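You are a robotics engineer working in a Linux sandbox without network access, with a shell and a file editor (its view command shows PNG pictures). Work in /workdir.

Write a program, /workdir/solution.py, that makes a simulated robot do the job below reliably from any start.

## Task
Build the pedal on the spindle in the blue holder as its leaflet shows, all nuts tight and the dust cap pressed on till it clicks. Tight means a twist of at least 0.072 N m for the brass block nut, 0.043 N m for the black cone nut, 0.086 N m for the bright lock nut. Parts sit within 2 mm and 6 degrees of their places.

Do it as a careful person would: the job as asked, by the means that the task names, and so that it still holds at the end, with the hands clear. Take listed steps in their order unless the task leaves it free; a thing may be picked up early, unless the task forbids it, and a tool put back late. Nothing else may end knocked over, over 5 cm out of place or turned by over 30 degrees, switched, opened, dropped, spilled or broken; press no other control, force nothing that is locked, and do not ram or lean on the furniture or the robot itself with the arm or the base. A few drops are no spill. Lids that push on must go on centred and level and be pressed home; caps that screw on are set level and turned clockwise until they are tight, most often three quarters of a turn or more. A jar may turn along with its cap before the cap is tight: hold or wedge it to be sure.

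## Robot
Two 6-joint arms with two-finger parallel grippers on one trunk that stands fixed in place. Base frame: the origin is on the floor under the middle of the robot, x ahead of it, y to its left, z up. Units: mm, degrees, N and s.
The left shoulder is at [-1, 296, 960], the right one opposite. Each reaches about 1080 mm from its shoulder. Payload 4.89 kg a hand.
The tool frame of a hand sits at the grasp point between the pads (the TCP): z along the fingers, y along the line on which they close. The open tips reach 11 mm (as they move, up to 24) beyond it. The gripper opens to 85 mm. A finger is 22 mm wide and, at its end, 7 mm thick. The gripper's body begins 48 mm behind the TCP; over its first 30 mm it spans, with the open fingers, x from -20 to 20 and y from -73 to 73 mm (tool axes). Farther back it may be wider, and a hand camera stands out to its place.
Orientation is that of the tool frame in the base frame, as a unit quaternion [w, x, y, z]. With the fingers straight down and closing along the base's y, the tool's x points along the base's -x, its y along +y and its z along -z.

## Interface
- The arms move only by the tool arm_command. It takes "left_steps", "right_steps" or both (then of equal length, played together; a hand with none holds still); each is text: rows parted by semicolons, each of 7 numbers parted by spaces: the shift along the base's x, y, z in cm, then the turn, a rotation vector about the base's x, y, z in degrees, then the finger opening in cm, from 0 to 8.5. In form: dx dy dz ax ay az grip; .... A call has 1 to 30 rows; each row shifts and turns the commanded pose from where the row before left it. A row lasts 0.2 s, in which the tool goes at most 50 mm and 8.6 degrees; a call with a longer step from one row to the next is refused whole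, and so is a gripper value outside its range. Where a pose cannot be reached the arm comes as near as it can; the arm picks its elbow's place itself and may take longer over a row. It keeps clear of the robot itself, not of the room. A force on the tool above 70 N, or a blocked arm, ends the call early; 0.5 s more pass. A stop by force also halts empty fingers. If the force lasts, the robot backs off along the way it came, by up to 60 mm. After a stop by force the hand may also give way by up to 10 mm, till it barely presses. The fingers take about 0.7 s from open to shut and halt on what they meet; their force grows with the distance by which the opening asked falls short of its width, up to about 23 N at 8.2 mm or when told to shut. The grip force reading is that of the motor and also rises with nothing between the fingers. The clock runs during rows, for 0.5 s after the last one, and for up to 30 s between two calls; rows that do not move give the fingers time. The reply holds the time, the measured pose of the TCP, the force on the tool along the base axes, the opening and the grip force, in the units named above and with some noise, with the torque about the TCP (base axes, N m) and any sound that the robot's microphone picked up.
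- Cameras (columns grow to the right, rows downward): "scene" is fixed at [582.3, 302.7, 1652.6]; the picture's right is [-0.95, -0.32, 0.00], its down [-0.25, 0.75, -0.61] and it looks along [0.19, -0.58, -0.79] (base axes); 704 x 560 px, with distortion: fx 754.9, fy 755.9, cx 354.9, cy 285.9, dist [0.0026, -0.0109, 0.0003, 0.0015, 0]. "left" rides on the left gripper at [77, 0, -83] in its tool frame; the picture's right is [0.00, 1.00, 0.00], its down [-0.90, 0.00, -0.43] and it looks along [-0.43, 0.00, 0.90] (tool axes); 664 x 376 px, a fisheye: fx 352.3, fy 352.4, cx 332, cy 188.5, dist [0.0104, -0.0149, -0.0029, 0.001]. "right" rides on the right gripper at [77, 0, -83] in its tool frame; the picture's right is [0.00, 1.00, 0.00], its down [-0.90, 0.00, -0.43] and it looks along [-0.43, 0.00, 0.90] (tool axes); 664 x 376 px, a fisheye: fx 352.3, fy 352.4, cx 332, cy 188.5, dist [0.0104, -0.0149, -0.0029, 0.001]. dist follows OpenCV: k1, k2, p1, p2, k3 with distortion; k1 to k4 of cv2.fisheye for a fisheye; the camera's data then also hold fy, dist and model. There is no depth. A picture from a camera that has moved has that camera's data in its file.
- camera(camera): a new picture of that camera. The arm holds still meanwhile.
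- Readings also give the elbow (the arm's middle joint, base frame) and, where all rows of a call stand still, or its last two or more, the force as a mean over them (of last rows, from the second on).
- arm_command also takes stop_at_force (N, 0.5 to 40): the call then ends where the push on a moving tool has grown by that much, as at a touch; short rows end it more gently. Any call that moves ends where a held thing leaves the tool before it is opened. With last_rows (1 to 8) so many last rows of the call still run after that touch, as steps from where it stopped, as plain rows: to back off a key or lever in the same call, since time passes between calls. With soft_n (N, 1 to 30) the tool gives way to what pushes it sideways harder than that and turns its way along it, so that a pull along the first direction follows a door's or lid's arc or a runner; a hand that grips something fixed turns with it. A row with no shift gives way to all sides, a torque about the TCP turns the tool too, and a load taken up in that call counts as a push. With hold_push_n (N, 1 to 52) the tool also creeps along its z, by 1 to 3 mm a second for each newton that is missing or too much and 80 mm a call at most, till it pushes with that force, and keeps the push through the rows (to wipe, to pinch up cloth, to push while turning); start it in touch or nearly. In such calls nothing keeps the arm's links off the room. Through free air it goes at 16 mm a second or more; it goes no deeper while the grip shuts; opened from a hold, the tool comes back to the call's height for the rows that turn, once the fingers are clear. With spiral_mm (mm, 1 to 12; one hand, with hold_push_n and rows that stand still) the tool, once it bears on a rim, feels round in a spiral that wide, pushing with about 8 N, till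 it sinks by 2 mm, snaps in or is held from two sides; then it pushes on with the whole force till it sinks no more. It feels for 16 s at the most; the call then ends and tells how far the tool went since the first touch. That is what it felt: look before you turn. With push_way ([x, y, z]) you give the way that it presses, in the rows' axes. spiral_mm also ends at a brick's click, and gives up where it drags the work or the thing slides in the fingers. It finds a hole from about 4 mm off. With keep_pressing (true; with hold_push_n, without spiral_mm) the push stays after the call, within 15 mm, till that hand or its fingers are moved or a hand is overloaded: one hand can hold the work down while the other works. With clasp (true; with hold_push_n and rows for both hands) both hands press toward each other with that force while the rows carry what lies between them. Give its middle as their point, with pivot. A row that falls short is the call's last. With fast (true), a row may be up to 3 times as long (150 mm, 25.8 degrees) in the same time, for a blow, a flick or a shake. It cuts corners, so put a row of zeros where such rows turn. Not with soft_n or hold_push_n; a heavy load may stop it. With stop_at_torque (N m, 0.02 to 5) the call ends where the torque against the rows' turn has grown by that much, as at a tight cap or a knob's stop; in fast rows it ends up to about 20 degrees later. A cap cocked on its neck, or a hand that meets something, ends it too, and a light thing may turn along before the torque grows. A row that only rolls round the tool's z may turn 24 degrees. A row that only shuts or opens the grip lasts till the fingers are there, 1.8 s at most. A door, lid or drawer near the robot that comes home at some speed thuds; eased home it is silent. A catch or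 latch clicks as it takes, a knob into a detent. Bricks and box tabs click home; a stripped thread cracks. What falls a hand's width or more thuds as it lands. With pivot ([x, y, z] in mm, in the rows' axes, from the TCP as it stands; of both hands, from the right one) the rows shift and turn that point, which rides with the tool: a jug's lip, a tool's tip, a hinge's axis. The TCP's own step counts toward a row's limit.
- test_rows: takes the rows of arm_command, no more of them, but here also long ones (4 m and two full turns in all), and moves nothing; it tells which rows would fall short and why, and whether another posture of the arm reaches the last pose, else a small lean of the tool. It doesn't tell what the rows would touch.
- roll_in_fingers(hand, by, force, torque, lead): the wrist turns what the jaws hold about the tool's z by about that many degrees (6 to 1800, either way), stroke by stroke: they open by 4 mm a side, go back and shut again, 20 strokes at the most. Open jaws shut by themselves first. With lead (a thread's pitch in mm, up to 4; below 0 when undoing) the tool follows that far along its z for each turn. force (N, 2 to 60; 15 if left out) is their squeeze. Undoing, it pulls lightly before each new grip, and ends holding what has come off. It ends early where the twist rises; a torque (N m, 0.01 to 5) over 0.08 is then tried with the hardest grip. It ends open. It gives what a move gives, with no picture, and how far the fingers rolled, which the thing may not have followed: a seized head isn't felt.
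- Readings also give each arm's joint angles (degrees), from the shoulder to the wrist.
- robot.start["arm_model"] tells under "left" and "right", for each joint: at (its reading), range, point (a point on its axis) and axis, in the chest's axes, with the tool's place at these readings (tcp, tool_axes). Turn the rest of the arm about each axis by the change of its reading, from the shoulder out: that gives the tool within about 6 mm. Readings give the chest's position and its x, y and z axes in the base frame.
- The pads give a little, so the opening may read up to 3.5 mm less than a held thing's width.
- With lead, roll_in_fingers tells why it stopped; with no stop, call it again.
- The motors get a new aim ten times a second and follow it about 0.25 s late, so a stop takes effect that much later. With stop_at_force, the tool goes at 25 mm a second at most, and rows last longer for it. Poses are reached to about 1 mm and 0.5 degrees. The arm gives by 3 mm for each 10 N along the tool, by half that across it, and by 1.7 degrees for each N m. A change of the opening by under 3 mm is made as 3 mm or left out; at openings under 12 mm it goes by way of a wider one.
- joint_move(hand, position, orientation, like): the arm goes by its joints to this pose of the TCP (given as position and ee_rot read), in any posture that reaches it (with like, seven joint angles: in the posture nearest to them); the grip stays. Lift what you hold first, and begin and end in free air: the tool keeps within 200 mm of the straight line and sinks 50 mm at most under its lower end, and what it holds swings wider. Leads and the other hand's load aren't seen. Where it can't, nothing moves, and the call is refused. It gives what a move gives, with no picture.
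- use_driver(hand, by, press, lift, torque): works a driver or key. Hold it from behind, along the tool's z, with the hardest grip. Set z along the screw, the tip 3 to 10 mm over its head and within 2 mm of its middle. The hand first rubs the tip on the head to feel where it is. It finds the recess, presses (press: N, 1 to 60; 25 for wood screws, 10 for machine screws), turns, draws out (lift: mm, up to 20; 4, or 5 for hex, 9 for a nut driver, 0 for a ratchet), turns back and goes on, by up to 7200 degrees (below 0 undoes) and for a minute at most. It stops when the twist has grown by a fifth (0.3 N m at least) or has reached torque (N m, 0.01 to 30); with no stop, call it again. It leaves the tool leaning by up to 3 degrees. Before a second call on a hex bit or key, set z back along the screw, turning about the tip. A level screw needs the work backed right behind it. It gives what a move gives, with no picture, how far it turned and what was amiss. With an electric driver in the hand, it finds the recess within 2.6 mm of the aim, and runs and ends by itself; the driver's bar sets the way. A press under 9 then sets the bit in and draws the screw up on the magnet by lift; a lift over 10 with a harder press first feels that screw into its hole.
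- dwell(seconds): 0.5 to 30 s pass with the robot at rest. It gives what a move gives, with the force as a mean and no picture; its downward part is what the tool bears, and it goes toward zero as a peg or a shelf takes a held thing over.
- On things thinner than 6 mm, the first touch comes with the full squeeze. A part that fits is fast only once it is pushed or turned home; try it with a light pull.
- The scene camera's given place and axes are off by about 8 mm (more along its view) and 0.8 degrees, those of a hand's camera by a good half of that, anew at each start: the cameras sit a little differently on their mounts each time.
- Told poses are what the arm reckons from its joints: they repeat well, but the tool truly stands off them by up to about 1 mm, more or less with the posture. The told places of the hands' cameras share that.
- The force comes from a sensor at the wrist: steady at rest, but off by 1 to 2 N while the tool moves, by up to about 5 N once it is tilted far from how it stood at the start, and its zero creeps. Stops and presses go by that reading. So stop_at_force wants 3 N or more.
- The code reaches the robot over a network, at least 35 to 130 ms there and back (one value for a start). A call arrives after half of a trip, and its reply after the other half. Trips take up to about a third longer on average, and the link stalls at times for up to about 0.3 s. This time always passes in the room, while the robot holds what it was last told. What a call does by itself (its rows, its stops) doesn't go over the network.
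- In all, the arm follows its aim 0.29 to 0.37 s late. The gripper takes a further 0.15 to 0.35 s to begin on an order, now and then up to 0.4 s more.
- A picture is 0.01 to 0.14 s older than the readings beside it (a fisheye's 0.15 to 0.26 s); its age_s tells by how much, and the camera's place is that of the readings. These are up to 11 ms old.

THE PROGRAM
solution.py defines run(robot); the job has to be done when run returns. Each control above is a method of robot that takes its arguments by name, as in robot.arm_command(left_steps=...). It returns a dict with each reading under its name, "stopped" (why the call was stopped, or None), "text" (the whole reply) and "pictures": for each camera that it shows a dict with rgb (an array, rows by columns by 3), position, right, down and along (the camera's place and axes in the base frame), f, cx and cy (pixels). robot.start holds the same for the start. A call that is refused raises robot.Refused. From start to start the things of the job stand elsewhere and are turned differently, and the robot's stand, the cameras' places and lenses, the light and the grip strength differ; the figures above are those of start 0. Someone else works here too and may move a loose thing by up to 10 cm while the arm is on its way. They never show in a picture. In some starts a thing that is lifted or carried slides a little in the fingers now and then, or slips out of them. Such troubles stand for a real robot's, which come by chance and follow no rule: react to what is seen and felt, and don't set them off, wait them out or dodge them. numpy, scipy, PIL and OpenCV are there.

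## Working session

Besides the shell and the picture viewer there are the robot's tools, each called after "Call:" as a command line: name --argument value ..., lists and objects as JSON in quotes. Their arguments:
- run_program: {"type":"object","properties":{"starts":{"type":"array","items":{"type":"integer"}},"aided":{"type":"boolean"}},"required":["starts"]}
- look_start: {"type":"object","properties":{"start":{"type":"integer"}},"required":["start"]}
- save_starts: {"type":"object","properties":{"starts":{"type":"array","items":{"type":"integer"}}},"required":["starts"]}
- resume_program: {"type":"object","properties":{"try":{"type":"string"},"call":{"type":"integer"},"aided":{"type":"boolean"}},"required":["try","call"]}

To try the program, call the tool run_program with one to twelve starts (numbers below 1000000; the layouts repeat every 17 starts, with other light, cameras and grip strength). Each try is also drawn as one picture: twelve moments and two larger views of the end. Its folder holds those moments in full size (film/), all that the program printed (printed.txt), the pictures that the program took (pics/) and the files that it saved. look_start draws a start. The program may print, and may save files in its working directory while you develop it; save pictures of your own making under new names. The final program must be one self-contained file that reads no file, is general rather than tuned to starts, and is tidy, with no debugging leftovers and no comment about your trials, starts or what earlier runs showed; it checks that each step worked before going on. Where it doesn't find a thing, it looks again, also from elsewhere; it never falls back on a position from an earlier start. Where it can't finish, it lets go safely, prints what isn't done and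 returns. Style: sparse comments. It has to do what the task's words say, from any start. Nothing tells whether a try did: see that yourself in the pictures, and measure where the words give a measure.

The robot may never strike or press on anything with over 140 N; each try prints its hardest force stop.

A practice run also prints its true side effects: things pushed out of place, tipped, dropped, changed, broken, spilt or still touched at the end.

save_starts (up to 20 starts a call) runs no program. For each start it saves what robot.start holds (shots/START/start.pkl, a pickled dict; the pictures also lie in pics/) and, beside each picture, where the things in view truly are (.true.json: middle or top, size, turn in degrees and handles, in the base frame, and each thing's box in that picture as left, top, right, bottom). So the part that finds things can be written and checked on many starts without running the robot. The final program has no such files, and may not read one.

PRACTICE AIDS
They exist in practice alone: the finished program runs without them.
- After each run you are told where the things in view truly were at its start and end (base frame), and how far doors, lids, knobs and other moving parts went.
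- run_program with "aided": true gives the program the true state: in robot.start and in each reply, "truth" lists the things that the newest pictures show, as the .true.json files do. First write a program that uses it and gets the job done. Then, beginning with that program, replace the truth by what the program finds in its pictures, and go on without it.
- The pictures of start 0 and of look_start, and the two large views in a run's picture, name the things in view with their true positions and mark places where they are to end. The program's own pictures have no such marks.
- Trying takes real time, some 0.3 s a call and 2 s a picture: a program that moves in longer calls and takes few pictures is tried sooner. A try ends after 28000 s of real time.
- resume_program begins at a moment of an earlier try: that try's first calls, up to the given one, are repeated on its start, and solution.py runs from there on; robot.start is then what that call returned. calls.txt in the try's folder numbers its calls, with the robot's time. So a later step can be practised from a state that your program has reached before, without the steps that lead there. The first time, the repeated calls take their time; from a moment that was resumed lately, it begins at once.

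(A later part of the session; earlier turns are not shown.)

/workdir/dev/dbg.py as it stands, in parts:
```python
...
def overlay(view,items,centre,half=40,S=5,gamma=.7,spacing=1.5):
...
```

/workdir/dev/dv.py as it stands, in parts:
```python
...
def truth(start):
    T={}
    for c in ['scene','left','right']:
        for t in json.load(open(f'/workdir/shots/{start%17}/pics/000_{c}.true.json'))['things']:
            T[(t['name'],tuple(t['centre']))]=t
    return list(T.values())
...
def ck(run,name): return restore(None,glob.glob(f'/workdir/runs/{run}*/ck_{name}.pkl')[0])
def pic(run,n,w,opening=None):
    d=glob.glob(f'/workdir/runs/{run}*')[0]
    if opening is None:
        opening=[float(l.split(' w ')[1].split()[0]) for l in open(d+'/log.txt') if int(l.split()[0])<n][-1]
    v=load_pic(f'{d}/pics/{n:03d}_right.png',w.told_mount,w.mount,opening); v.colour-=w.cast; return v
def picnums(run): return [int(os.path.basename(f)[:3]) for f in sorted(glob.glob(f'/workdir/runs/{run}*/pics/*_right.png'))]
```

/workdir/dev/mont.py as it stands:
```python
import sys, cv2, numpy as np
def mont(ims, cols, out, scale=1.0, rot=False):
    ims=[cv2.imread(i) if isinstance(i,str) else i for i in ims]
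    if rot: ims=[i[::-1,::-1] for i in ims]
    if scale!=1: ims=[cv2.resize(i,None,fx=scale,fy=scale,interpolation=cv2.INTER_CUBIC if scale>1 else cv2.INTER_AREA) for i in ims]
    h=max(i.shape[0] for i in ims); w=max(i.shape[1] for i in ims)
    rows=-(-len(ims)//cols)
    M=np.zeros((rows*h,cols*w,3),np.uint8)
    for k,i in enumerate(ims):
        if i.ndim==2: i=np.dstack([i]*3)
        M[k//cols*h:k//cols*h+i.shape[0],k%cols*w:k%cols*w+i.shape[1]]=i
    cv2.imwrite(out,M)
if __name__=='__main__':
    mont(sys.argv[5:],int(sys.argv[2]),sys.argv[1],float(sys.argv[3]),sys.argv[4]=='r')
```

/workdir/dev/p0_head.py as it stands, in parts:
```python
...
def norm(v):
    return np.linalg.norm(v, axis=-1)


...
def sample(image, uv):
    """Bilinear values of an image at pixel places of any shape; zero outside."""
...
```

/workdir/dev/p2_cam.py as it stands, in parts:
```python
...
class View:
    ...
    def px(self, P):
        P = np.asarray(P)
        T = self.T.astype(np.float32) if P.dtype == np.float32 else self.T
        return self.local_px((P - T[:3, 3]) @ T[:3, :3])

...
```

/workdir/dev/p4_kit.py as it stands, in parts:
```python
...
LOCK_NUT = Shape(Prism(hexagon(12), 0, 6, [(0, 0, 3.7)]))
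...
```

```bash
cd /workdir/runs; grep -n -A22 "== lock" 028_start18/printed.txt | cut -c1-420; echo; cat 028_start25/printed.txt | cut -c1-420
```

```text
197:== lock
198-  choose lock nut (-0.5, (12, 3.0, 5.4, 0, -35), 85, 22, array([0., 0., 1.]))
199-  pre lock nut [0.02 0.22 0.  ] 0.23
200-Trying again: the lock nut is not seen where it was
201-  inspect lock nut [ 646.68 -611.98  760.8 ] [-2.82  2.23  0.  ] tilt 0.0 [0.36] 0.35
202-  dropped [([444.0, -450.0, 757.0], 0.28), ([560.0, -66.0, 744.0], 0.43), ([581.0, -634.0, 753.0], 0.18), ([671.0, -117.0, 754.0], 0.18), ([684.0, -124.0, 762.0], 0.25), ([837.0, -67.0, 746.0], 0.38), ([539.0, -457.0, 744.0], 0.29), ([661.0, -397.0, 774.0], 0.3)]
203-  inspect lock nut [561.15 -65.92 743.16] [ 1.07 -0.08 -1.13] tilt 88.6 [0.22] 0.22
204-  inspect lock nut [837.86 -65.85 746.09] [0.86 1.2  0.  ] tilt 79.7 [0.18] 0.18
205-  inspect lock nut [ 662.   -394.64  772.95] [ 0.86  2.61 -1.06] tilt 83.3 [0.2] 0.2
206-  inspect lock nut [ 538.07 -457.89  742.44] [-1.24 -0.54 -1.19] tilt 87.3 [0.26] 0.26
207-  dropped [([838.0, -66.0, 744.0], 0.37), ([561.0, -68.0, 748.0], 0.36), ([584.0, -635.0, 750.0], 0.18), ([692.0, -329.0, 774.0], 0.24), ([673.0, -292.0, 746.0], 0.26), ([687.0, -118.0, 753.0], 0.2), ([438.0, -459.0, 751.0], 0.3), ([568.0, -129.0, 752.0], 0.24)]
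208-  inspect lock nut [838.29 -64.33 744.73] [-0.05  1.47  0.65] tilt 72.8 [0.28] 0.28
209-  inspect lock nut [561.29 -68.52 748.21] [ 0.43 -0.6   0.08] tilt 76.2 [0.25] 0.25
210-  inspect lock nut [ 432.09 -459.59  751.38] [-6.01 -0.54  0.69] tilt 85.5 [0.23] 0.23
211-  inspect lock nut [ 675.61 -291.74  747.34] [2.22 0.   1.02] tilt 68.1 [0.35] 0.35
212-  dropped [([688.0, -328.0, 772.0], 0.15), ([443.0, -454.0, 755.0], 0.46), ([563.0, -129.0, 756.0], 0.21), ([672.0, -291.0, 748.0], 0.33), ([865.0, -276.0, 749.0], 0.18), ([582.0, -635.0, 749.0], 0.22), ([649.0, -405.0, 764.0], 0.33), ([838.0, -66.0, 744.0], 0.35)]
213-  inspect lock nut [ 443.63 -453.56  752.73] [ 0.65  0.4  -1.88] tilt 60.3 [0.37] 0.37
214-  choose lock nut None
215-  choose lock nut None
216-  choose lock nut None
217-Trying again: the lock nut cannot be reached
218-  inspect lock nut [ 441.18 -453.13  752.75] [-2.44  0.43  0.03] tilt 60.8 [0.2] 0.2
219-  dropped [([443.0, -450.0, 754.0], 0.24), ([582.0, -636.0, 748.0], 0.17), ([560.0, -66.0, 745.0], 0.43), ([671.0, -116.0, 753.0], 0.18), ([683.0, -124.0, 762.0], 0.25), ([839.0, -64.0, 743.0], 0.39), ([568.0, -129.0, 752.0], 0.23), ([673.0, -286.0, 760.0], 0.23)]

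  touch True 739.6 0.7 [-0.4  0.2  0.4]
  missing tread block [([837.0, -318.0, 781.0], 0.59), ([936.0, -104.0, 753.0], 0.62), ([903.0, -118.0, 769.0], 0.28), ([764.0, -274.0, 777.0], 0.26), ([724.0, -671.0, 773.0], 0.15)]
  missing dust cap [([770.0, -274.0, 761.0], 0.69), ([726.0, -371.0, 754.0], 0.22), ([722.0, -305.0, 753.0], 0.26), ([939.0, -71.0, 757.0], 0.23)]
  missing frame [([679.0, -301.0, 763.0], 0.61), ([903.0, -249.0, 761.0], 0.39), ([899.0, -542.0, 767.0], 0.26), ([771.0, -82.0, 779.0], 0.3)]
CK survey call 77 93.7
  inspect tread block [ 936.52 -101.58  756.66] [0.43 2.57 4.05] tilt 87.8 [0.03] 0.03
  missing tread block [([968.0, -152.0, 777.0], 0.29), ([722.0, -657.0, 777.0], 0.15), ([816.0, -683.0, 756.0], 0.2), ([749.0, -678.0, 762.0], 0.15)]
  missing tread block [([957.0, -149.0, 779.0], 0.23), ([766.0, -669.0, 781.0], 0.19), ([815.0, -668.0, 786.0], 0.2), ([938.0, -675.0, 777.0], 0.21)]
  missing tread block [([955.0, -145.0, 776.0], 0.33), ([737.0, -670.0, 772.0], 0.17), ([798.0, -669.0, 772.0], 0.18), ([925.0, -643.0, 769.0], 0.2)]
....................................................................................................................................................................................................................................................................................................................................................................................................................................
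STOPPED at survey: Hopeless('the tread block was not found') cpu 38 real 369
```

```bash
cd /workdir/runs; grep -n -A45 "== nut1" 028_start22/printed.txt | cut -c1-250; echo; grep -n -A22 "== washer" 028_start30/printed.txt | cut -c1-250
```

```text
101:== nut1
102-  choose brass nut (-0.5, (11, 4.0, 6.0, 0, -35), 89, 21, array([0., 0., 1.]))
103-  pre brass nut [-0.8  -1.01  0.  ] 0.72
104-  width 10.8 11 [-0.23 -0.58  0.46] [-0.59 -0.29  1.1 ]
105-  !! 411 ['heard: thud', 'stopped in row 12 (right hand): the held thing left the tool; the commanded pose is now the measured one']
106-Trying again: the arm was stopped on its way
107-  dropped [([645.0, -251.0, 745.0], 0.57), ([589.0, -588.0, 752.0], 0.29), ([756.0, -588.0, 749.0], 0.2), ([560.0, -15.0, 743.0], 0.44), ([868.0, -139.0, 740.0], 0.2), ([830.0, -587.0, 751.0], 0.23), ([791.0, -98.0, 752.0], 0.16), ([699.0, -274.0
108-  inspect brass nut [ 644.81 -250.99  745.17] [0.27 0.09 0.62] tilt 88.1 [0.61] 0.61
109-  choose brass nut None
110-  choose brass nut None
111-  choose brass nut None
112-Trying again: the brass nut cannot be reached
113-  inspect brass nut [ 644.72 -250.9   745.36] [-0.08  0.09  0.19] tilt 89.2 [0.61] 0.61
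114-  choose brass nut None
115-  choose brass nut None
116-  choose brass nut None
117-Trying again: the brass nut cannot be reached
118-  inspect brass nut [ 644.8  -250.87  745.42] [0.07 0.03 0.06] tilt 88.5 [0.6] 0.6
119-  choose brass nut None
120-  choose brass nut None
121-  choose brass nut None
122-Trying again: the brass nut cannot be reached
123-  inspect brass nut [ 644.75 -250.96  745.21] [-0.05 -0.09 -0.21] tilt 89.5 [0.58] 0.58
124-  choose brass nut None
125-  choose brass nut None
126-  choose brass nut None
127-Trying again: the brass nut cannot be reached
128-  inspect brass nut [ 644.83 -250.83  745.23] [0.08 0.12 0.03] tilt 88.0 [0.57] 0.57
129-  choose brass nut None
130-  choose brass nut None
131-  choose brass nut None
132-Trying again: the brass nut cannot be reached
133-  inspect brass nut [ 644.69 -251.03  745.19] [-0.14 -0.19 -0.04] tilt 88.2 [0.57] 0.57
134-  choose brass nut None
135-  choose brass nut None
136-  choose brass nut None
137-Trying again: the brass nut cannot be reached
138-  inspect brass nut [ 644.72 -250.94  744.92] [ 0.04  0.08 -0.27] tilt 88.1 [0.58] 0.58
139-  choose brass nut None
140-  choose brass nut None
141-  choose brass nut None
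142-Trying again: the brass nut cannot be reached
143-  inspect brass nut [ 644.72 -250.88  745.03] [-0.01  0.06  0.11] tilt 87.3 [0.59] 0.59
144-  choose brass nut None
145-  choose brass nut None
146-  choose brass nut None

216:== washer
217-  choose washer (0.0, (15.8, 1, 4, 0, -35), 88, 25.8, array([0., 0., 1.]))
218-  pre washer [-0.11  0.85  0.  ] 0.91
219-  width 15.4 15.8 [-0.17 -0.29 -0.33] [ 1.46  0.02 -1.91]
220-  inhand [ 0.65  0.58 -0.  ] [0. 0.] 0.64 [ 0.49  0.51 -0.  ] [-1.7  0. ] 0.68
221-  rod 28 [-0.02  0.25] 0.9
222-  lower 135.3 end 135.2 [0.05 0.27] [ 1.5  0.2 -1.2]
223-  probe washer -1.8 [ 1.8  0.2 -1. ]
224-Trying again: the washer is not in its place
225-  dropped [([823.0, -592.0, 738.0], 0.19), ([511.0, 36.0, 743.0], 0.29), ([789.0, 37.0, 744.0], 0.26), ([602.0, -251.0, 766.0], 0.19), ([571.0, 136.0, 742.0], 0.27), ([386.0, -591.0, 740.0], 0.16), ([600.0, -591.0, 741.0], 0.17), ([442.0, -591.0,
226-  inspect washer [512.93  37.28 746.3 ] [1.51 1.15 3.1 ] tilt 1.3 [0.14] 0.14
227-  inspect washer [570.29 140.   741.4 ] [-0.84  4.38 -0.12] tilt 0.0 [0.26] 0.26
228-  inspect washer [786.2   38.53 747.9 ] [-2.76  1.92  4.28] tilt 4.6 [0.13] 0.13
229-  dropped [([821.0, -591.0, 739.0], 0.17), ([789.0, 36.0, 744.0], 0.28), ([511.0, 36.0, 743.0], 0.28), ([662.0, -591.0, 741.0], 0.17), ([616.0, -590.0, 742.0], 0.17), ([687.0, -591.0, 740.0], 0.18), ([794.0, -591.0, 740.0], 0.18), ([536.0, -592.0
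230-  inspect washer [786.72  38.43 747.14] [-1.78  2.31  2.89] tilt 3.6 [0.13] 0.13
231-  inspect washer [512.68  36.29 741.4 ] [ 1.26  0.15 -2.07] tilt 0.0 [0.13] 0.09
232-  dropped [([822.0, -592.0, 739.0], 0.19), ([777.0, -289.0, 741.0], 0.22), ([791.0, 38.0, 742.0], 0.25), ([513.0, 38.0, 740.0], 0.27), ([658.0, -322.0, 738.0], 0.16), ([809.0, -180.0, 739.0], 0.17), ([717.0, -526.0, 755.0], 0.23), ([278.0, -592.0
233-  inspect washer [512.99  38.   747.46] [0.41 0.09 7.18] tilt 2.2 [0.12] 0.12
234-  inspect washer [786.51  38.44 747.33] [-4.58  0.77  5.32] tilt 5.6 [0.12] 0.12
235-......................................................................................................................................................................................................................................................
236-STOPPED at washer: Hopeless('the washer was not found') cpu 124 real 2493
```

```bash
cd /workdir/runs/028_start18; ls | head -20; ls ov_* | wc -l; grep -n "CK\|==" printed.txt | tr '\n' ';' | cut -c1-1500; echo; python - <<'E'
import cv2,glob
# find labels by order
print(sorted(glob.glob('ov_*'))[-3:])
E
awk '/inspect/{n+=2} /pre /{n+=1}' printed.txt; grep -n "inspect\|  pre \|  rod\|   nut\|seat\|lower\|  set" printed.txt | wc -l; ls film; cat calls.txt | sed -n 1,3p
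```

```text
calls.txt
ck_barrel.n
ck_barrel.pkl
ck_block1.n
ck_block1.pkl
ck_block2.n
ck_block2.pkl
ck_cage.n
ck_cage.pkl
ck_cage2.n
ck_cage2.pkl
ck_cone.n
ck_cone.pkl
ck_cup.n
ck_cup.pkl
ck_cup2.n
ck_cup2.pkl
ck_frame.n
ck_frame.pkl
ck_nut1.n
184
5:CK survey call 77 92.1;18:CK prep call 105 206.4;19:== seal;27:CK seal call 135 262.1;28:== cage;36:CK cage call 165 317.6;37:== cup;45:CK cup call 195 378.6;46:== frame;55:CK frame call 234 454.4;56:== barrel;64:CK barrel call 264 503.4;65:== block1;74:CK block1 call 301 577.3;75:== block2;86:CK block2 call 344 641.0;87:== plate;95:CK plate call 373 683.5;96:== nut1;120:CK nut1 call 477 870.1;121:== nut2;145:CK nut2 call 574 1038.4;146:== cup2;155:CK cup2 call 612 1106.0;156:== cage2;164:CK cage2 call 641 1155.6;165:== cone;187:CK cone call 735 1315.1;188:== washer;196:CK washer call 764 1359.2;197:== lock;

['ov_182.png', 'ov_183.png', 'ov_184.png']
107
00_0s.png
01_44s.png
02_153s.png
03_239s.png
04_380s.png
05_592s.png
06_909s.png
07_1119s.png
08_1377s.png
09_1702s.png
10_2322s.png
11_2575s.png
1 3.1 s arm_command
2 5.4 s arm_command
3 6.3 s arm_command
```

```bash
cd /workdir/dev; cat > t_a.py <<'E'
from dv import *
w=ck('028_start18','washer')
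n=[k for k in picnums('028_start18') if k>764][:4]
print(n)
p=[q for q in w.world.parts if q.name=='lock nut'][0]
print(p.T)
ims=[]
for k in n[:3]:
    v=pic('028_start18',k,w)
    ims.append(overlay(v,[(LOCK_NUT,p.T)],p.middle,45,4,gamma=1))
    ims.append(overlay(v,[],p.middle,45,4,gamma=1))
cv2.imwrite('../pics/m.png',np.vstack([np.hstack(ims[0::2]),np.hstack(ims[1::2])]))
E
python t_a.py; grep -n "^73[5-9] \|^74[0-9] " ../runs/028_start18/log.txt | cut -c1-260
```

```text
[766, 782, 798, 808]
[[   0.08   -1.      0.    649.5 ]
 [   1.      0.08    0.   -614.21]
 [   0.      0.      1.    757.8 ]
 [   0.      0.      0.      1.  ]]
635:735 1315.1 arm_command {'right_steps': '3 rows 0.0000 0.0000 1.2000 0.0000 0.0000 0.0000 2.0000; '} -> p [674.0, -365.1, 932.2] w 20.4 F [0.0, -0.3, -1.4] M [0.09, 0.02, 0.02] | None | {}
636:736 1317.6 arm_command {'right_steps': '1 rows 0.0000 0.0000 0.0000 0.0000 0.0000 0.0000 2.5800'} -> p [673.9, -365.0, 932.0] w 26.3 F [0.0, -0.52, -1.34] M [0.1, 0.02, 0.0] | None | {}
637:737 1321.5 arm_command {'right_steps': '15 rows -0.8136 -2.2535 -0.5109 -3.2075 0.2764 -0.0850 2.5'} -> p [584.8, -612.7, 825.7] w 26.3 F [0.0, -3.2, 0.1] M [0.39, 0.06, 0.0] | None | {}
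638:738 1322.4 arm_command {'right_steps': '1 rows 0.0000 0.0000 0.0000 0.0000 0.0000 0.0000 2.5800'} -> p [584.8, -612.7, 825.8] w 26.3 F [-0.01, -3.13, 0.02] M [0.39, 0.04, 0.02] | None | {}
639:740 1324.8 arm_command {'right_steps': '8 rows -0.0183 0.0075 -0.4522 -0.0015 -0.0312 -0.0333 2.5', 'stop_at_force': 6} -> p [583.7, -612.1, 790.2] w 26.3 F [-0.3, -2.3, 0.2] M [0.29, 0.0, 0.03] | None | {}
640:741 1326.7 arm_command {'right_steps': '6 rows -0.0061 -0.0001 -0.1179 -0.0020 -0.0416 -0.0444 2.', 'stop_at_force': 6} -> p [582.5, -611.7, 782.4] w 26.3 F [0.0, -2.2, -0.3] M [0.27, 0.05, 0.01] | None | {}
641:742 1327.8 arm_command {'right_steps': '2 rows 0.0418 -0.0202 -0.0887 0.1341 0.1727 0.1532 2.5800', 'stop_at_force': 6} -> p [583.7, -612.5, 780.4] w 26.3 F [-0.5, -2.3, 0.4] M [0.31, -0.02, 0.04] | None | {}
642:743 1329.2 arm_command {'right_steps': '1 rows 0.0000 0.0000 0.0000 0.0000 0.0000 0.0000 0.6800'} -> p [583.7, -612.4, 780.5] w 15.2 F [-0.4, -2.36, 0.5] M [0.32, -0.01, 0.02] | None | {}
643:744 1330.3 arm_command {'right_steps': '2 rows 0.0000 0.0000 0.0000 0.0000 0.0000 0.0000 0.6800; '} -> p [583.7, -612.5, 780.5] w 15.2 F [-0.39, -2.43, 0.48] M [0.3, -0.01, 0.02] | None | {}
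644:745 1331.8 arm_command {'right_steps': '4 rows 0.0000 0.0000 0.2500 0.0000 0.0000 0.0000 0.6800; ', 'stop_at_force': 20} -> p [583.5, -612.3, 790.9] w 15.2 F [0.0, -2.8, -0.4] M [0.31, 0.03, -0.03] | None | {}
645:746 1333.5 arm_command {'right_steps': '5 rows 0.0000 0.0000 1.0000 0.0000 0.0000 0.0000 0.6800; '} -> p [583.6, -612.4, 840.7] w 15.2 F [-0.3, -2.9, -0.6] M [0.3, 0.0, 0.01] | None | {}
646:747 1339.4 arm_command {'right_steps': '17 rows 0.0000 0.0000 1.8775 -0.0000 0.0000 0.0000 0.6800;'} -> p [683.0, -331.4, 919.6] w 15.2 F [-0.5, -2.9, -0.3] M [0.32, -0.04, -0.03] | None | {}
647:748 1340.3 arm_command {'right_steps': '1 rows 0.0000 0.0000 0.0000 0.0000 0.0000 0.0000 0.6800'} -> p [683.0, -331.5, 919.7] w 15.2 F [-0.59, -2.75, -0.22] M [0.28, -0.04, -0.03] | None | {}
```

View /workdir/pics/m.png

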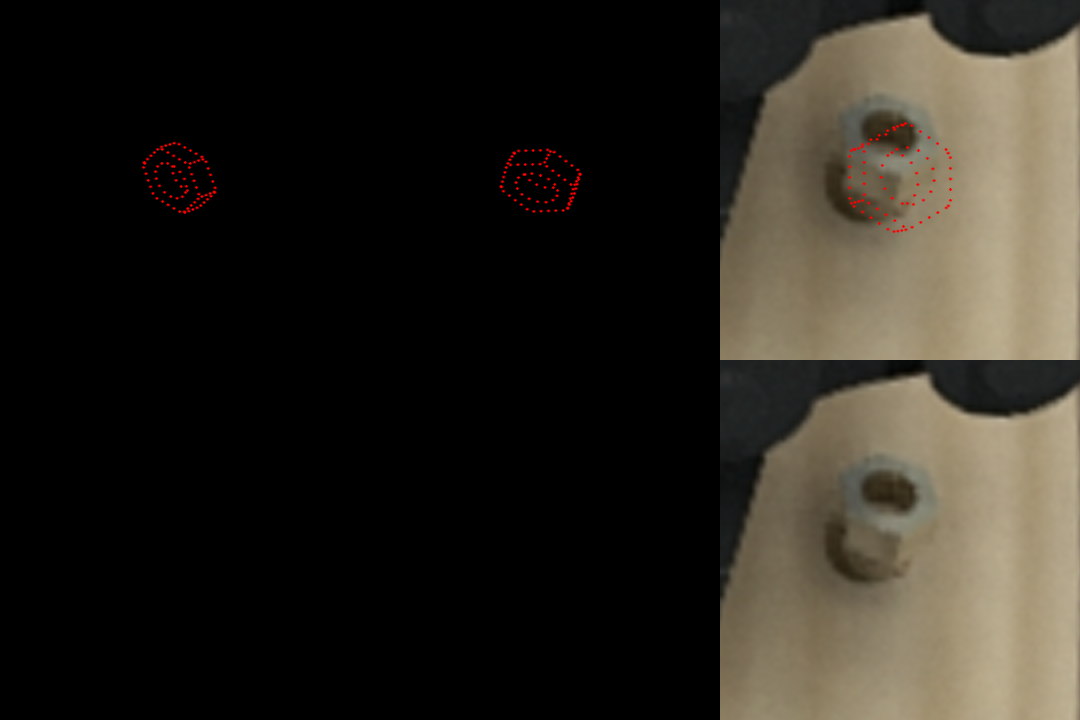

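```bash
cd /workdir/runs/028_start18; ls pics | wc -l; ls pics | grep right.png | tr '\n' ' ' | cut -c1-1200; echo; ls -l --time-style=full-iso ov_0[6-9]*.png ck_washer.pkl | awk '{print $7,$9}' | sort | grep -A6 -B2 ck_washer; ls | grep -v "ov_\|ck_"
```

```text
710
000_right.png 005_right.png 008_right.png 012_right.png 015_right.png 019_right.png 022_right.png 026_right.png 029_right.png 033_right.png 036_right.png 040_right.png 043_right.png 047_right.png 050_right.png 054_right.png 058_right.png 061_right.png 065_right.png 068_right.png 072_right.png 075_right.png 079_right.png 083_right.png 086_right.png 099_right.png 1002_right.png 1005_right.png 1008_right.png 1011_right.png 1014_right.png 1017_right.png 1020_right.png 1023_right.png 1026_right.png 1030_right.png 1033_right.png 1036_right.png 1039_right.png 1042_right.png 1045_right.png 1048_right.png 104_right.png 1051_right.png 1054_right.png 1057_right.png 1061_right.png 1064_right.png 1067_right.png 1070_right.png 1073_right.png 1076_right.png 1079_right.png 1082_right.png 1086_right.png 1089_right.png 1092_right.png 1097_right.png 1100_right.png 1103_right.png 1107_right.png 1110_right.png 1113_right.png 1116_right.png 1119_right.png 111_right.png 1122_right.png 1125_right.png 1129_right.png 1132_right.png 1135_right.png 1138_right.png 1141_right.png 1144_right.png 1147_right.png 1150_right.png 1153_right.png 1156_right.png 1159_right.png 115_right.png 1163_right.png 1166_right.png

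02:41:40.485489486 ov_078.png
02:41:51.661489894 ov_079.png
02:41:59.468671393 ck_washer.pkl
02:42:03.878912600 ov_080.png
02:42:18.085490860 ov_081.png
02:42:18.097490861 ov_082.png
02:43:32.490112508 ov_083.png
02:43:32.497493580 ov_084.png
02:43:32.509493580 ov_085.png
calls.txt
film
film.png
log.txt
pics
printed.txt
solution.py
```

```bash
cd /workdir; sed -i "s/def picnums(run): .*/def picnums(run): return sorted(int(os.path.basename(f).split('_')[0]) for f in glob.glob(f'\/workdir\/runs\/{run}*\/pics\/*_right.png'))/" dev/dv.py; cd dev; python -c "
from dv import *
print([k for k in picnums('028_start18') if 700<k<830])"; cd ..; grep -n "camera" runs/028_start18/calls.txt | awk '$1>700' | sed -n 1,400p | awk -F: '$1>700 && $1<800' | tr '\n' ';'; python dev/mont.py pics/m.png 3 1 3 runs/028_start18/ov_08[0-2].png
```

```text
[701, 712, 718, 723, 732, 746, 766, 782, 798, 808, 814, 827]
708:708 1276.8 s camera;724:724 1302.3 s camera;739:739 1322.5 s camera;749:749 1340.4 s camera;755:755 1347.2 s camera;768:768 1365.2 s camera;774:774 1378.5 s camera;777:777 1383.6 s camera;781:781 1392.1 s camera;784:784 1395.3 s camera;787:787 1398.5 s camera;790:790 1401.3 s camera;793:793 1404.3 s camera;796:796 1407.5 s camera;799:799 1410.3 s camera;
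```

View /workdir/pics/m.png

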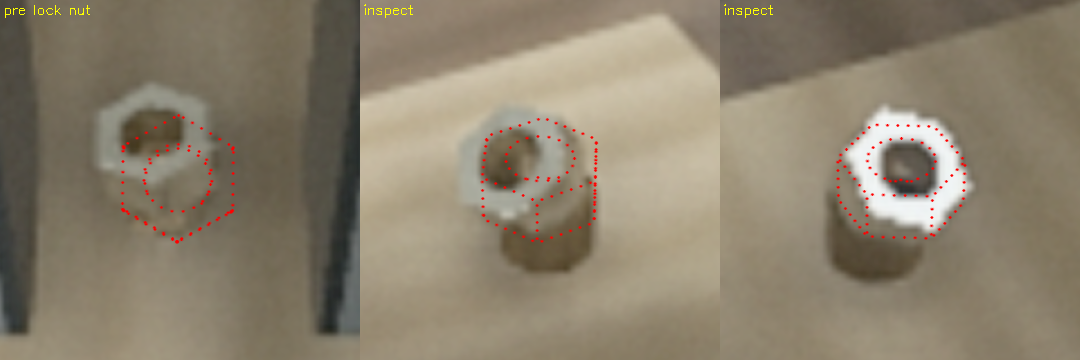

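```bash
cd /workdir/dev; cat >> dv.py <<'E'
def cams(run):
    d=glob.glob(f'/workdir/runs/{run}*')[0]
    calls=[int(l.split()[0]) for l in open(d+'/calls.txt') if l.split()[-1]=='camera']
    return dict(zip(calls,picnums(run)[1:]))
def cpic(run,call,w):
    d=glob.glob(f'/workdir/runs/{run}*')[0]
    opening=[float(l.split(' w ')[1].split()[0]) for l in open(d+'/log.txt') if int(l.split()[0])<call][-1]
    return pic(run,cams(run)[call],w,opening)
def history(run,w,point,lo=0,hi=9999,size=22,out='/workdir/pics/m.png',most=40,cols=8,items=()):
    ims=[]
    for c in cams(run):
        if lo<=c<=hi:
            v=cpic(run,c,w)
            if sample(v.free,v.px(point))>.9:
                half=size*350/norm(v.eye-point); im=overlay(v,list(items),point,half,75/half,gamma=.85)
                im=cv2.resize(im,(150,150)); cv2.putText(im,str(c),(2,12),0,.45,(0,255,255)); ims.append(im)
    ims=[ims[int(i)] for i in np.linspace(0,len(ims)-1,min(most,len(ims)))]
    ims+=[0*ims[0]]*(-len(ims)%cols)
    cv2.imwrite(out,np.vstack([np.hstack(ims[i:i+cols]) for i in range(0,len(ims),cols)]))
E
cat > t_a.py <<'E'
from dv import *
w=ck('028_start18','washer')
print(len(cams('028_start18')),len(picnums('028_start18')))
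p=[q for q in w.world.parts if q.name=='lock nut'][0]
history('028_start18',w,p.middle,0,780,size=18)
E
python t_a.py
```

```text
352 353
```

View /workdir/pics/m.png

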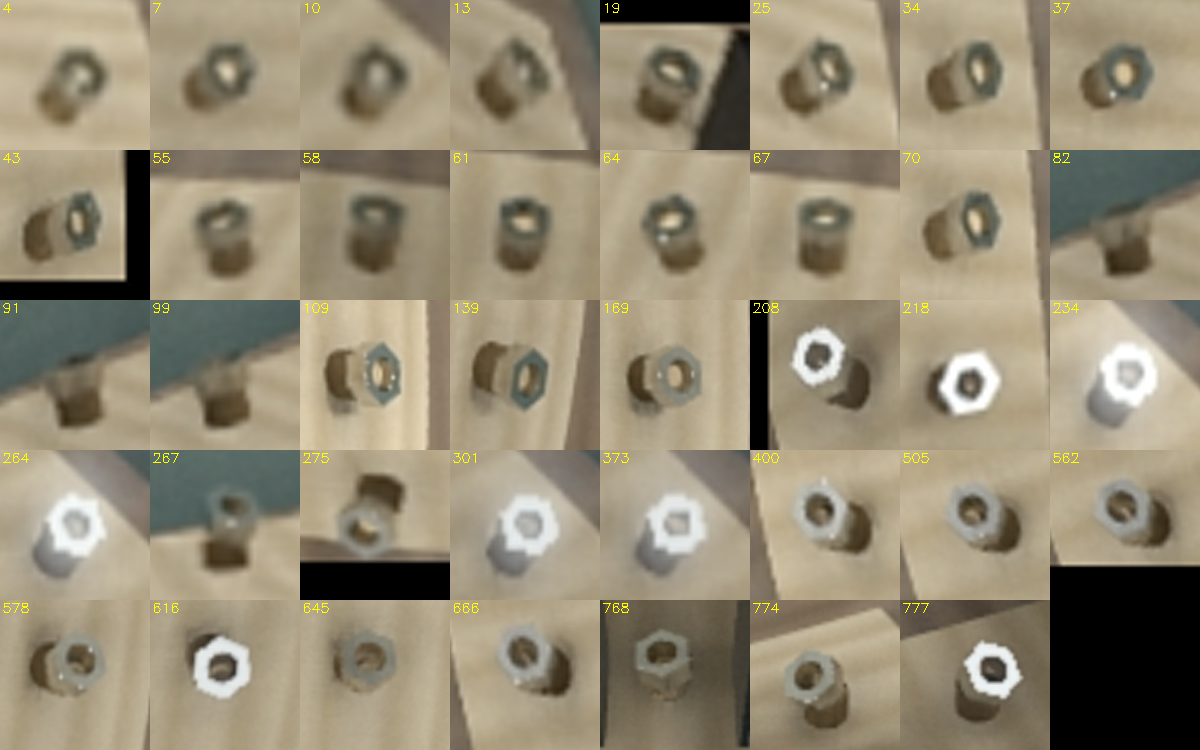

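```bash
cd /workdir/runs/028_start18; sed -n 37,55p printed.txt | cut -c1-200; awk '$1>=166 && $1<=222' log.txt | cut -c1-235 | sed "s/arm_command {'right_steps': //" | awk '{$6="";$7="";$8="";$9="";$10="";$11="";print}' | cut -c1-170; cd ../../dev; python -c "
from dv import *
for t in truth(18): print(t['name'],t['centre'],t.get('tilt'),t.get('size'))"
```

```text
== cup
  choose lower cup (1.0, (22, 0.9, 4, 0, -35), 85, 32, array([0., 0., 1.]))
  pre lower cup [-0.69 -1.12  0.  ] 0.41
  width 21.1 22 [ 0.72 -0.56 -0.29] [-1.09 -1.83  0.43]
  inhand [-0.48  0.08 -0.  ] [0. 0.] 0.4 [-0.29  0.16 -0.  ] [ 2.6 -0. ] 0.41
  rod 28 [ 0.28 -0.2 ] 0.87
  lower 38.0 end 38.3 [ 0.4 -0.3] [-0.5 -2.2  1.2]
  probe lower cup 0.1 [-0.8 -2.2  1.2]
CK cup call 195 378.6
== frame
  inspect frame [ 742.59 -386.41  790.29] [-0.41 -0.6  -0.84] tilt 5.4 [0.46] 0.46
  choose frame (1.5, (57.6, 70, 9, 0, 0), 143, 67.6, array([0., 0., 1.]))
  pre frame [0.11 0.15 0.  ] 0.53
  width 57.4 57.6 [ 0.29  0.08 -0.33] [-0.55 -0.75 -0.26]
  inhand [-1.57  0.47  0.  ] [-1.1 -0. ] 0.52 [-1.68  0.45  0.61] [-0.8 -0. ] 0.53
  rod 28 [ 0.39 -0.05] 0.74
  lower 33.4 end 33.6 [0.77 0.22] [-0.7 -0.5  2.7]
  seat frame [ 0.49  0.07 -0.95] 0.7 0.47
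CK frame call 234 454.4
166 322.2 '1 rows 0.0000       -> p [673.6, -336.7, 843.2] w 32.6 F [-0.27, -2.69, -0.08] M [0.31, 0.02, 0.0] | None | {}
167 328.3 '26 rows 0.0000       -> p [523.3, -607.2, 826.1] w 32.6 F [-1.3, -2.1, 0.7] M [0.3, -0.12, 0.11] | None | {}
168 329.2 '1 rows 0.0000       -> p [523.0, -607.4, 825.2] w 32.6 F [-0.5, -2.51, 0.5] M [0.34, -0.01, 0.03] | None | {}
170 331.7 '8 rows -0.0127       'stop_at_force': 6} -> p [522.5, -607.8, 789.6] w 32.6 F [-1.1, -2.5, 0.6] M [0.34, -0.1, 0.09] | None | {}
171 333.6 '6 rows -0.0086       'stop_at_force': 6} -> p [521.5, -608.0, 783.2] w 32.6 F [-0.7, -2.3, 0.5] M [0.32, -0.04, 0.05] | None | {}
172 334.9 '3 rows 0.0161       'stop_at_force': 6} -> p [522.8, -608.7, 780.1] w 32.6 F [-0.9, -1.8, 0.4] M [0.24, -0.07, 0.07] | None | {}
173 337.1 '1 rows 0.0000       -> p [522.7, -608.7, 780.1] w 21.1 F [-0.98, -1.86, 0.46] M [0.24, -0.06, 0.07] | None | {}
174 338.2 '2 rows 0.0000       '} -> p [522.7, -608.7, 780.1] w 21.1 F [-1.09, -1.83, 0.43] M [0.25, -0.07, 0.09] | None | {}
175 339.7 '4 rows 0.0000       ', 'stop_at_force': 20} -> p [522.7, -608.9, 789.8] w 21.1 F [-1.0, -2.4, 0.1] M [0.28, -0.07, 0.05] | None | {}
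176 341.4 '5 rows 0.0000       '} -> p [522.5, -608.6, 840.4] w 21.1 F [-0.5, -2.6, 0.6] M [0.36, -0.04, 0.01] | None | {}
177 350.3 '22 rows 0.0000       -> p [674.9, -330.1, 919.3] w 21.1 F [-0.7, -2.2, 0.3] M [0.29, -0.05, 0.05] | None | {}
178 351.2 '1 rows 0.0000       -> p [674.8, -330.2, 919.3] w 21.1 F [-0.79, -2.12, 0.37] M [0.28, -0.05, 0.06] | None | {}
180 352.3 '1 rows -0.0296       -> p [673.9, -358.7, 919.3] w 21.1 F [-0.8, -2.6, 0.6] M [0.35, -0.06, 0.07] | None | {}
181 353.2 '1 rows 0.0604       'stop_at_force': 3.5} -> p [674.6, -358.4, 915.3] w 21.1 F [-1.4, -2.3, 0.4] M [0.31, -0.13, 0.11] | None | {}
182 354.1 '1 rows -0.0096       'stop_at_force': 3.5} -> p [674.8, -358.2, 912.0] w 21.1 F [-0.4, -2.2, 0.7] M [0.3, 0.01, 0.03] | None | {}
183 360.9 '30 rows -0.0296       'stop_at_force': 3.5} -> p [674.6, -358.4, 826.0] w 21.1 F [-0.6, -2.0, 0.3] M [0.26, -0.03, 0.06] | None | {}
184 364.4 '13 rows 0.0000       'stop_at_force': 3.5} -> p [674.9, -358.7, 801.1] w 21.1 F [-0.5, -2.2, 1.2] M [0.29, -0.01, 0.04] | stopped in row 13 (right hand): th
185 365.3 '1 rows 0.0000       -> p [674.9, -358.7, 801.1] w 21.1 F [-0.68, -2.23, 0.92] M [0.31, -0.06, 0.08] | None | {}
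187 366.7 '1 rows 0.0000       -> p [675.0, -358.7, 801.1] w 29.2 F [-0.66, -2.21, 0.84] M [0.29, -0.03, 0.06] | None | {}
188 368.0 '3 rows 0.0000       '} -> p [675.0, -358.6, 819.1] w 29.2 F [-0.4, -1.7, 0.2] M [0.22, 0.01, 0.02] | None | {}
189 368.9 '1 rows -0.0837       -> p [673.7, -359.1, 818.9] w 29.2 F [-0.4, -1.6, 0.2] M [0.19, 0.01, 0.03] | None | {}
190 370.4 '1 rows 0.0000       -> p [673.8, -359.0, 818.9] w 15.2 F [-0.42, -1.96, 0.38] M [0.26, 0.01, 0.0] | None | {}
191 371.4 '1 rows 0.0363       'stop_at_force': 3} -> p [674.1, -359.9, 817.9] w 15.2 F [-0.7, -2.1, 0.2] M [0.24, -0.04, 0.06] | None | {}
192 374.8 '14 rows 0.0005       'stop_at_force': 3} -> p [674.1, -359.6, 806.1] w 15.2 F [-0.8, -2.2, 1.2] M [0.29, -0.07, 0.07] | stopped in row 14 (right hand): the
193 375.7 '1 rows 0.0000       -> p [673.8, -359.7, 812.5] w 15.2 F [-1.2, -2.1, 0.2] M [0.26, -0.11, 0.11] | None | {}
194 377.0 '1 rows 0.0000       -> p [673.8, -359.7, 812.6] w 29.2 F [-1.03, -1.98, 0.16] M [0.23, -0.1, 0.1] | None | {}
195 378.6 '4 rows -0.0037       -> p [673.5, -337.3, 844.7] w 29.2 F [-1.1, -2.3, -0.3] M [0.24, -0.1, 0.07] | None | {}
196 380.1 '1 rows 0.0000       -> p [673.5, -337.4, 844.7] w 60.3 F [-1.04, -2.25, -0.09] M [0.25, -0.09, 0.08] | None | {}
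197 385.1 '20 rows 0.0000       -> p [754.6, -380.3, 858.1] w 60.3 F [0.3, -0.1, -0.7] M [0.08, 0.01, 0.05] | None | {}
198 386.0 '1 rows 0.0000       -> p [754.5, -380.3, 858.2] w 60.3 F [0.11, -0.02, -0.6] M [0.04, -0.02, 0.03] | None | {}
200 393.3 '30 rows 0.0000       -> p [732.1, -391.1, 876.2] w 60.3 F [-0.6, -0.7, 0.0] M [0.09, -0.06, -0.04] | None | {}
201 394.6 '3 rows -0.0757       -> p [731.0, -391.9, 858.5] w 60.3 F [-0.3, -1.0, -0.1] M [0.13, -0.03, -0.04] | None | {}
202 395.5 '1 rows 0.0000       -> p [731.0, -392.0, 858.5] w 60.3 F [-0.28, -0.99, -0.12] M [0.11, -0.04, -0.03] | None | {}
204 397.6 '1 rows 0.0000       -> p [731.0, -391.9, 858.5] w 68.5 F [-0.26, -0.98, -0.09] M [0.11, -0.02, -0.04] | None | {}
205 404.6 '30 rows 0.0000       -> p [736.4, -389.0, 875.5] w 68.5 F [-0.7, -0.5, 0.1] M [0.09, -0.08, 0.0] | None | {}
206 409.5 '21 rows 0.0195       '} -> p [740.4, -387.7, 865.7] w 68.5 F [-0.7, -0.4, -0.1] M [0.08, -0.08, 0.01] | None | {}
207 410.4 '1 rows 0.0000       -> p [740.4, -387.7, 865.9] w 68.5 F [-0.73, -0.37, -0.2] M [0.02, -0.1, 0.01] | None | {}
209 412.9 '8 rows -0.0012       'stop_at_force': 6} -> p [740.3, -384.2, 829.6] w 68.5 F [-0.1, -0.7, -0.1] M [0.11, 0.01, 0.04] | None | {}
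210 414.6 '5 rows 0.0001       'stop_at_force': 6} -> p [740.2, -384.5, 823.4] w 68.5 F [-0.4, -0.8, 0.3] M [0.11, -0.04, 0.03] | None | {}
211 415.9 '3 rows 0.0036       'stop_at_force': 6} -> p [740.7, -384.6, 820.2] w 68.5 F [-0.4, -0.7, -0.6] M [0.11, -0.04, 0.02] | None | {}
212 417.8 '1 rows 0.0000       -> p [740.6, -384.6, 820.3] w 57.4 F [-0.58, -0.86, -0.24] M [0.12, -0.02, 0.01] | None | {}
213 418.9 '2 rows 0.0000       '} -> p [740.6, -384.6, 820.3] w 57.4 F [-0.55, -0.75, -0.26] M [0.11, -0.04, 0.02] | None | {}
214 420.5 '4 rows 0.0000       ', 'stop_at_force': 20} -> p [740.5, -384.7, 830.8] w 57.4 F [-0.6, -0.3, -1.9] M [0.08, -0.08, 0.0] | None | {}
215 422.2 '5 rows 0.0000       '} -> p [740.4, -384.7, 879.9] w 57.4 F [-0.6, -0.6, -1.1] M [0.1, -0.08, -0.01] | None | {}
216 428.7 '23 rows -0.1673       -> p [701.8, -364.0, 976.7] w 57.4 F [-0.6, -0.5, -2.1] M [0.1, -0.08, -0.01] | None | {}
217 429.6 '1 rows 0.0000       -> p [702.0, -364.1, 976.6] w 57.4 F [-0.57, -0.27, -1.94] M [0.06, -0.06, -0.02] | None | {}
219 430.8 '1 rows -2.5572       -> p [675.6, -365.0, 977.1] w 57.4 F [0.0, -0.9, -0.9] M [0.14, 0.02, 0.0] | None | {}
220 431.8 '1 rows 0.0828       'stop_at_force': 3.5} -> p [676.8, -364.4, 973.6] w 57.4 F [0.2, -0.3, -0.7] M [0.05, 0.05, 0.0] | None | {}
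221 432.9 '2 rows -0.0372       'stop_at_force': 3.5} -> p [676.0, -364.8, 968.2] w 57.4 F [-0.3, -0.3, -0.6] M [0.08, -0.03, 0.01] | None | {}
222 439.6 '30 rows 0.0428       'stop_at_force': 3.5} -> p [677.1, -364.6, 862.9] w 57.4 F [-0.6, -0.7, -0.2] M [0.1, -0.06, 0.02] | None | {}
dust seal [460.0, -609.0, 759.0] 0 [22.0, 21.0, 4.0]
ball cage [466.0, -544.0, 759.0] 0 [17.0, 17.0, 4.0]
ball cage [595.0, -490.0, 759.0] 0 [17.0, 17.0, 4.0]
pedal cup [523.0, -614.0, 762.0] 0 [22.0, 21.0, 11.0]
pedal cup [528.0, -549.0, 758.0] 180 [22.0, 21.0, 11.0]
pedal cage frame [744.0, -386.0, 790.0] 5 [72.0, 28.0, 100.0]
chrome barrel [635.0, -255.0, 792.0] 0 [16.0, 16.0, 80.0]
tread block [835.0, -397.0, 781.0] 0 [22.0, 25.0, 82.0]
tread block [729.0, -364.0, 754.0] 87 [22.0, 25.0, 82.0]
outer end plate [718.0, -169.0, 759.0] 0 [72.0, 28.0, 3.0]
spindle washer [585.0, -619.0, 758.0] 0 [16.0, 15.0, 2.0]
brass block nut [598.0, -121.0, 761.0] 0 [13.0, 11.0, 8.0]
brass block nut [590.0, -181.0, 761.0] 0 [13.0, 11.0, 8.0]
black cone nut [590.0, -554.0, 761.0] 0 [15.0, 13.0, 9.0]
bright lock nut [651.0, -614.0, 760.0] 0 [14.0, 12.0, 6.0]
black dust cap [678.0, -140.0, 761.0] 0 [26.0, 26.0, 25.0]
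```

```bash
cd /workdir/dev; cat > t_a.py <<'E'
from dv import *
w=ck('028_start25','survey')
print(w.world.site)
history('028_start25',w,np.array([965,-120,755.]),0,150,size=110,most=32)
E
python t_a.py; cd ../runs; awk '$1>=74 && $1<=90' 028_start25/log.txt | cut -c1-235 | sed "s/arm_command {'right_steps': //" | awk '{$6="";$7="";$8="";$9="";$10="";$11="";print}' | cut -c1-170; tail -qn1 028_*/printed.txt; grep -h "probe\|touch" 028_start30/printed.txt
```

```text
[[   1.      0.      0.    725.04]
 [  -0.      1.      0.   -364.85]
 [   0.      0.      1.    740.3 ]
 [   0.      0.      0.      1.  ]]
74 87.8 '1 rows 0.0000       -> p [718.1, -352.3, 930.4] w 0.0 F [-0.33, 0.23, -0.21] M [-0.03, -0.03, -0.03] | None | {}
75 89.1 '3 rows 0.2313       -> p [725.1, -364.4, 917.1] w 0.0 F [0.2, 0.3, 0.2] M [-0.04, 0.0, 0.01] | None | {}
76 92.3 '17 rows -0.0004       'stop_at_force': 3} -> p [725.3, -364.6, 909.8] w 0.0 F [-0.4, 0.2, 0.4] M [-0.05, -0.09, 0.0] | stopped in row 13 (right hand): the forc
77 93.7 '3 rows 0.0000       '} -> p [724.9, -364.7, 949.3] w 0.0 F [0.0, 0.2, -0.8] M [-0.03, -0.02, -0.01] | None | {}
78 113.2 '1 rows 0.0000       -> p [725.0, -364.7, 949.3] w 60.0 F [-0.02, -0.02, -0.63] M [-0.01, -0.06, -0.02] | None | {}
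79 120.4 '30 rows -0.8663       -> p [888.5, -121.7, 877.1] w 60.0 F [-0.2, 0.2, 0.5] M [-0.07, -0.06, -0.03] | None | {}
80 122.3 '6 rows 2.1003       -> p [930.3, -96.5, 818.4] w 60.0 F [0.6, 0.1, 0.0] M [-0.02, 0.05, -0.01] | None | {}
81 123.3 '1 rows 0.0000       -> p [930.3, -96.5, 818.4] w 60.0 F [0.61, -0.06, 0.03] M [-0.01, 0.04, -0.02] | None | {}
83 126.3 '10 rows 0.0944       -> p [939.7, -96.3, 819.5] w 60.0 F [0.4, 0.4, 0.3] M [-0.08, 0.05, -0.02] | None | {}
84 127.2 '1 rows 0.0000       -> p [939.7, -96.5, 819.3] w 60.0 F [0.26, 0.29, 0.27] M [-0.07, 0.03, -0.02] | None | {}
86 129.0 '1 rows 0.0000       -> p [939.7, -96.5, 819.3] w 84.8 F [0.27, 0.3, 0.26] M [-0.07, 0.02, -0.02] | None | {}
87 135.0 '25 rows 0.0000       -> p [435.6, -144.7, 959.1] w 84.8 F [0.3, 0.3, -0.4] M [-0.02, 0.02, -0.02] | None | {}
88 135.9 '1 rows 0.0000       -> p [435.7, -144.8, 959.2] w 84.8 F [0.39, 0.27, -0.44] M [-0.02, 0.04, -0.03] | None | {}
90 138.3 '7 rows -0.0093       -> p [435.0, -305.4, 960.9] w 84.8 F [-0.2, 0.3, -0.4] M [-0.03, -0.04, -0.02] | None | {}
STOPPED at lock: Hopeless('the lock nut could not be fitted') cpu 203 real 3200
DONE cpu 111 real 2676
STOPPED at nut1: Hopeless('the brass nut could not be fitted') cpu 110 real 1212
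STOPPED at survey: Hopeless('the tread block was not found') cpu 38 real 369
STOPPED at washer: Hopeless('the washer was not found') cpu 124 real 2493
DONE cpu 90 real 2337
  touch True 739.1 1.3 [ 0.6 -0.2  0.7]
  probe dust seal 3.9 [ 1.2  0.  -1.7]
  probe dust seal 0.1 [ 1.6 -0.7 -0.6]
  probe ball cage 1.1 [ 0.5  0.1 -1.1]
  probe lower cup -0.0 [ 1.7 -0.4 -0.5]
  probe upper cup -0.4 [ 1.4 -0.4 -0.9]
  probe ball cage -0.2 [ 1.6  0.  -1.2]
  probe washer -1.8 [ 1.8  0.2 -1. ]
```

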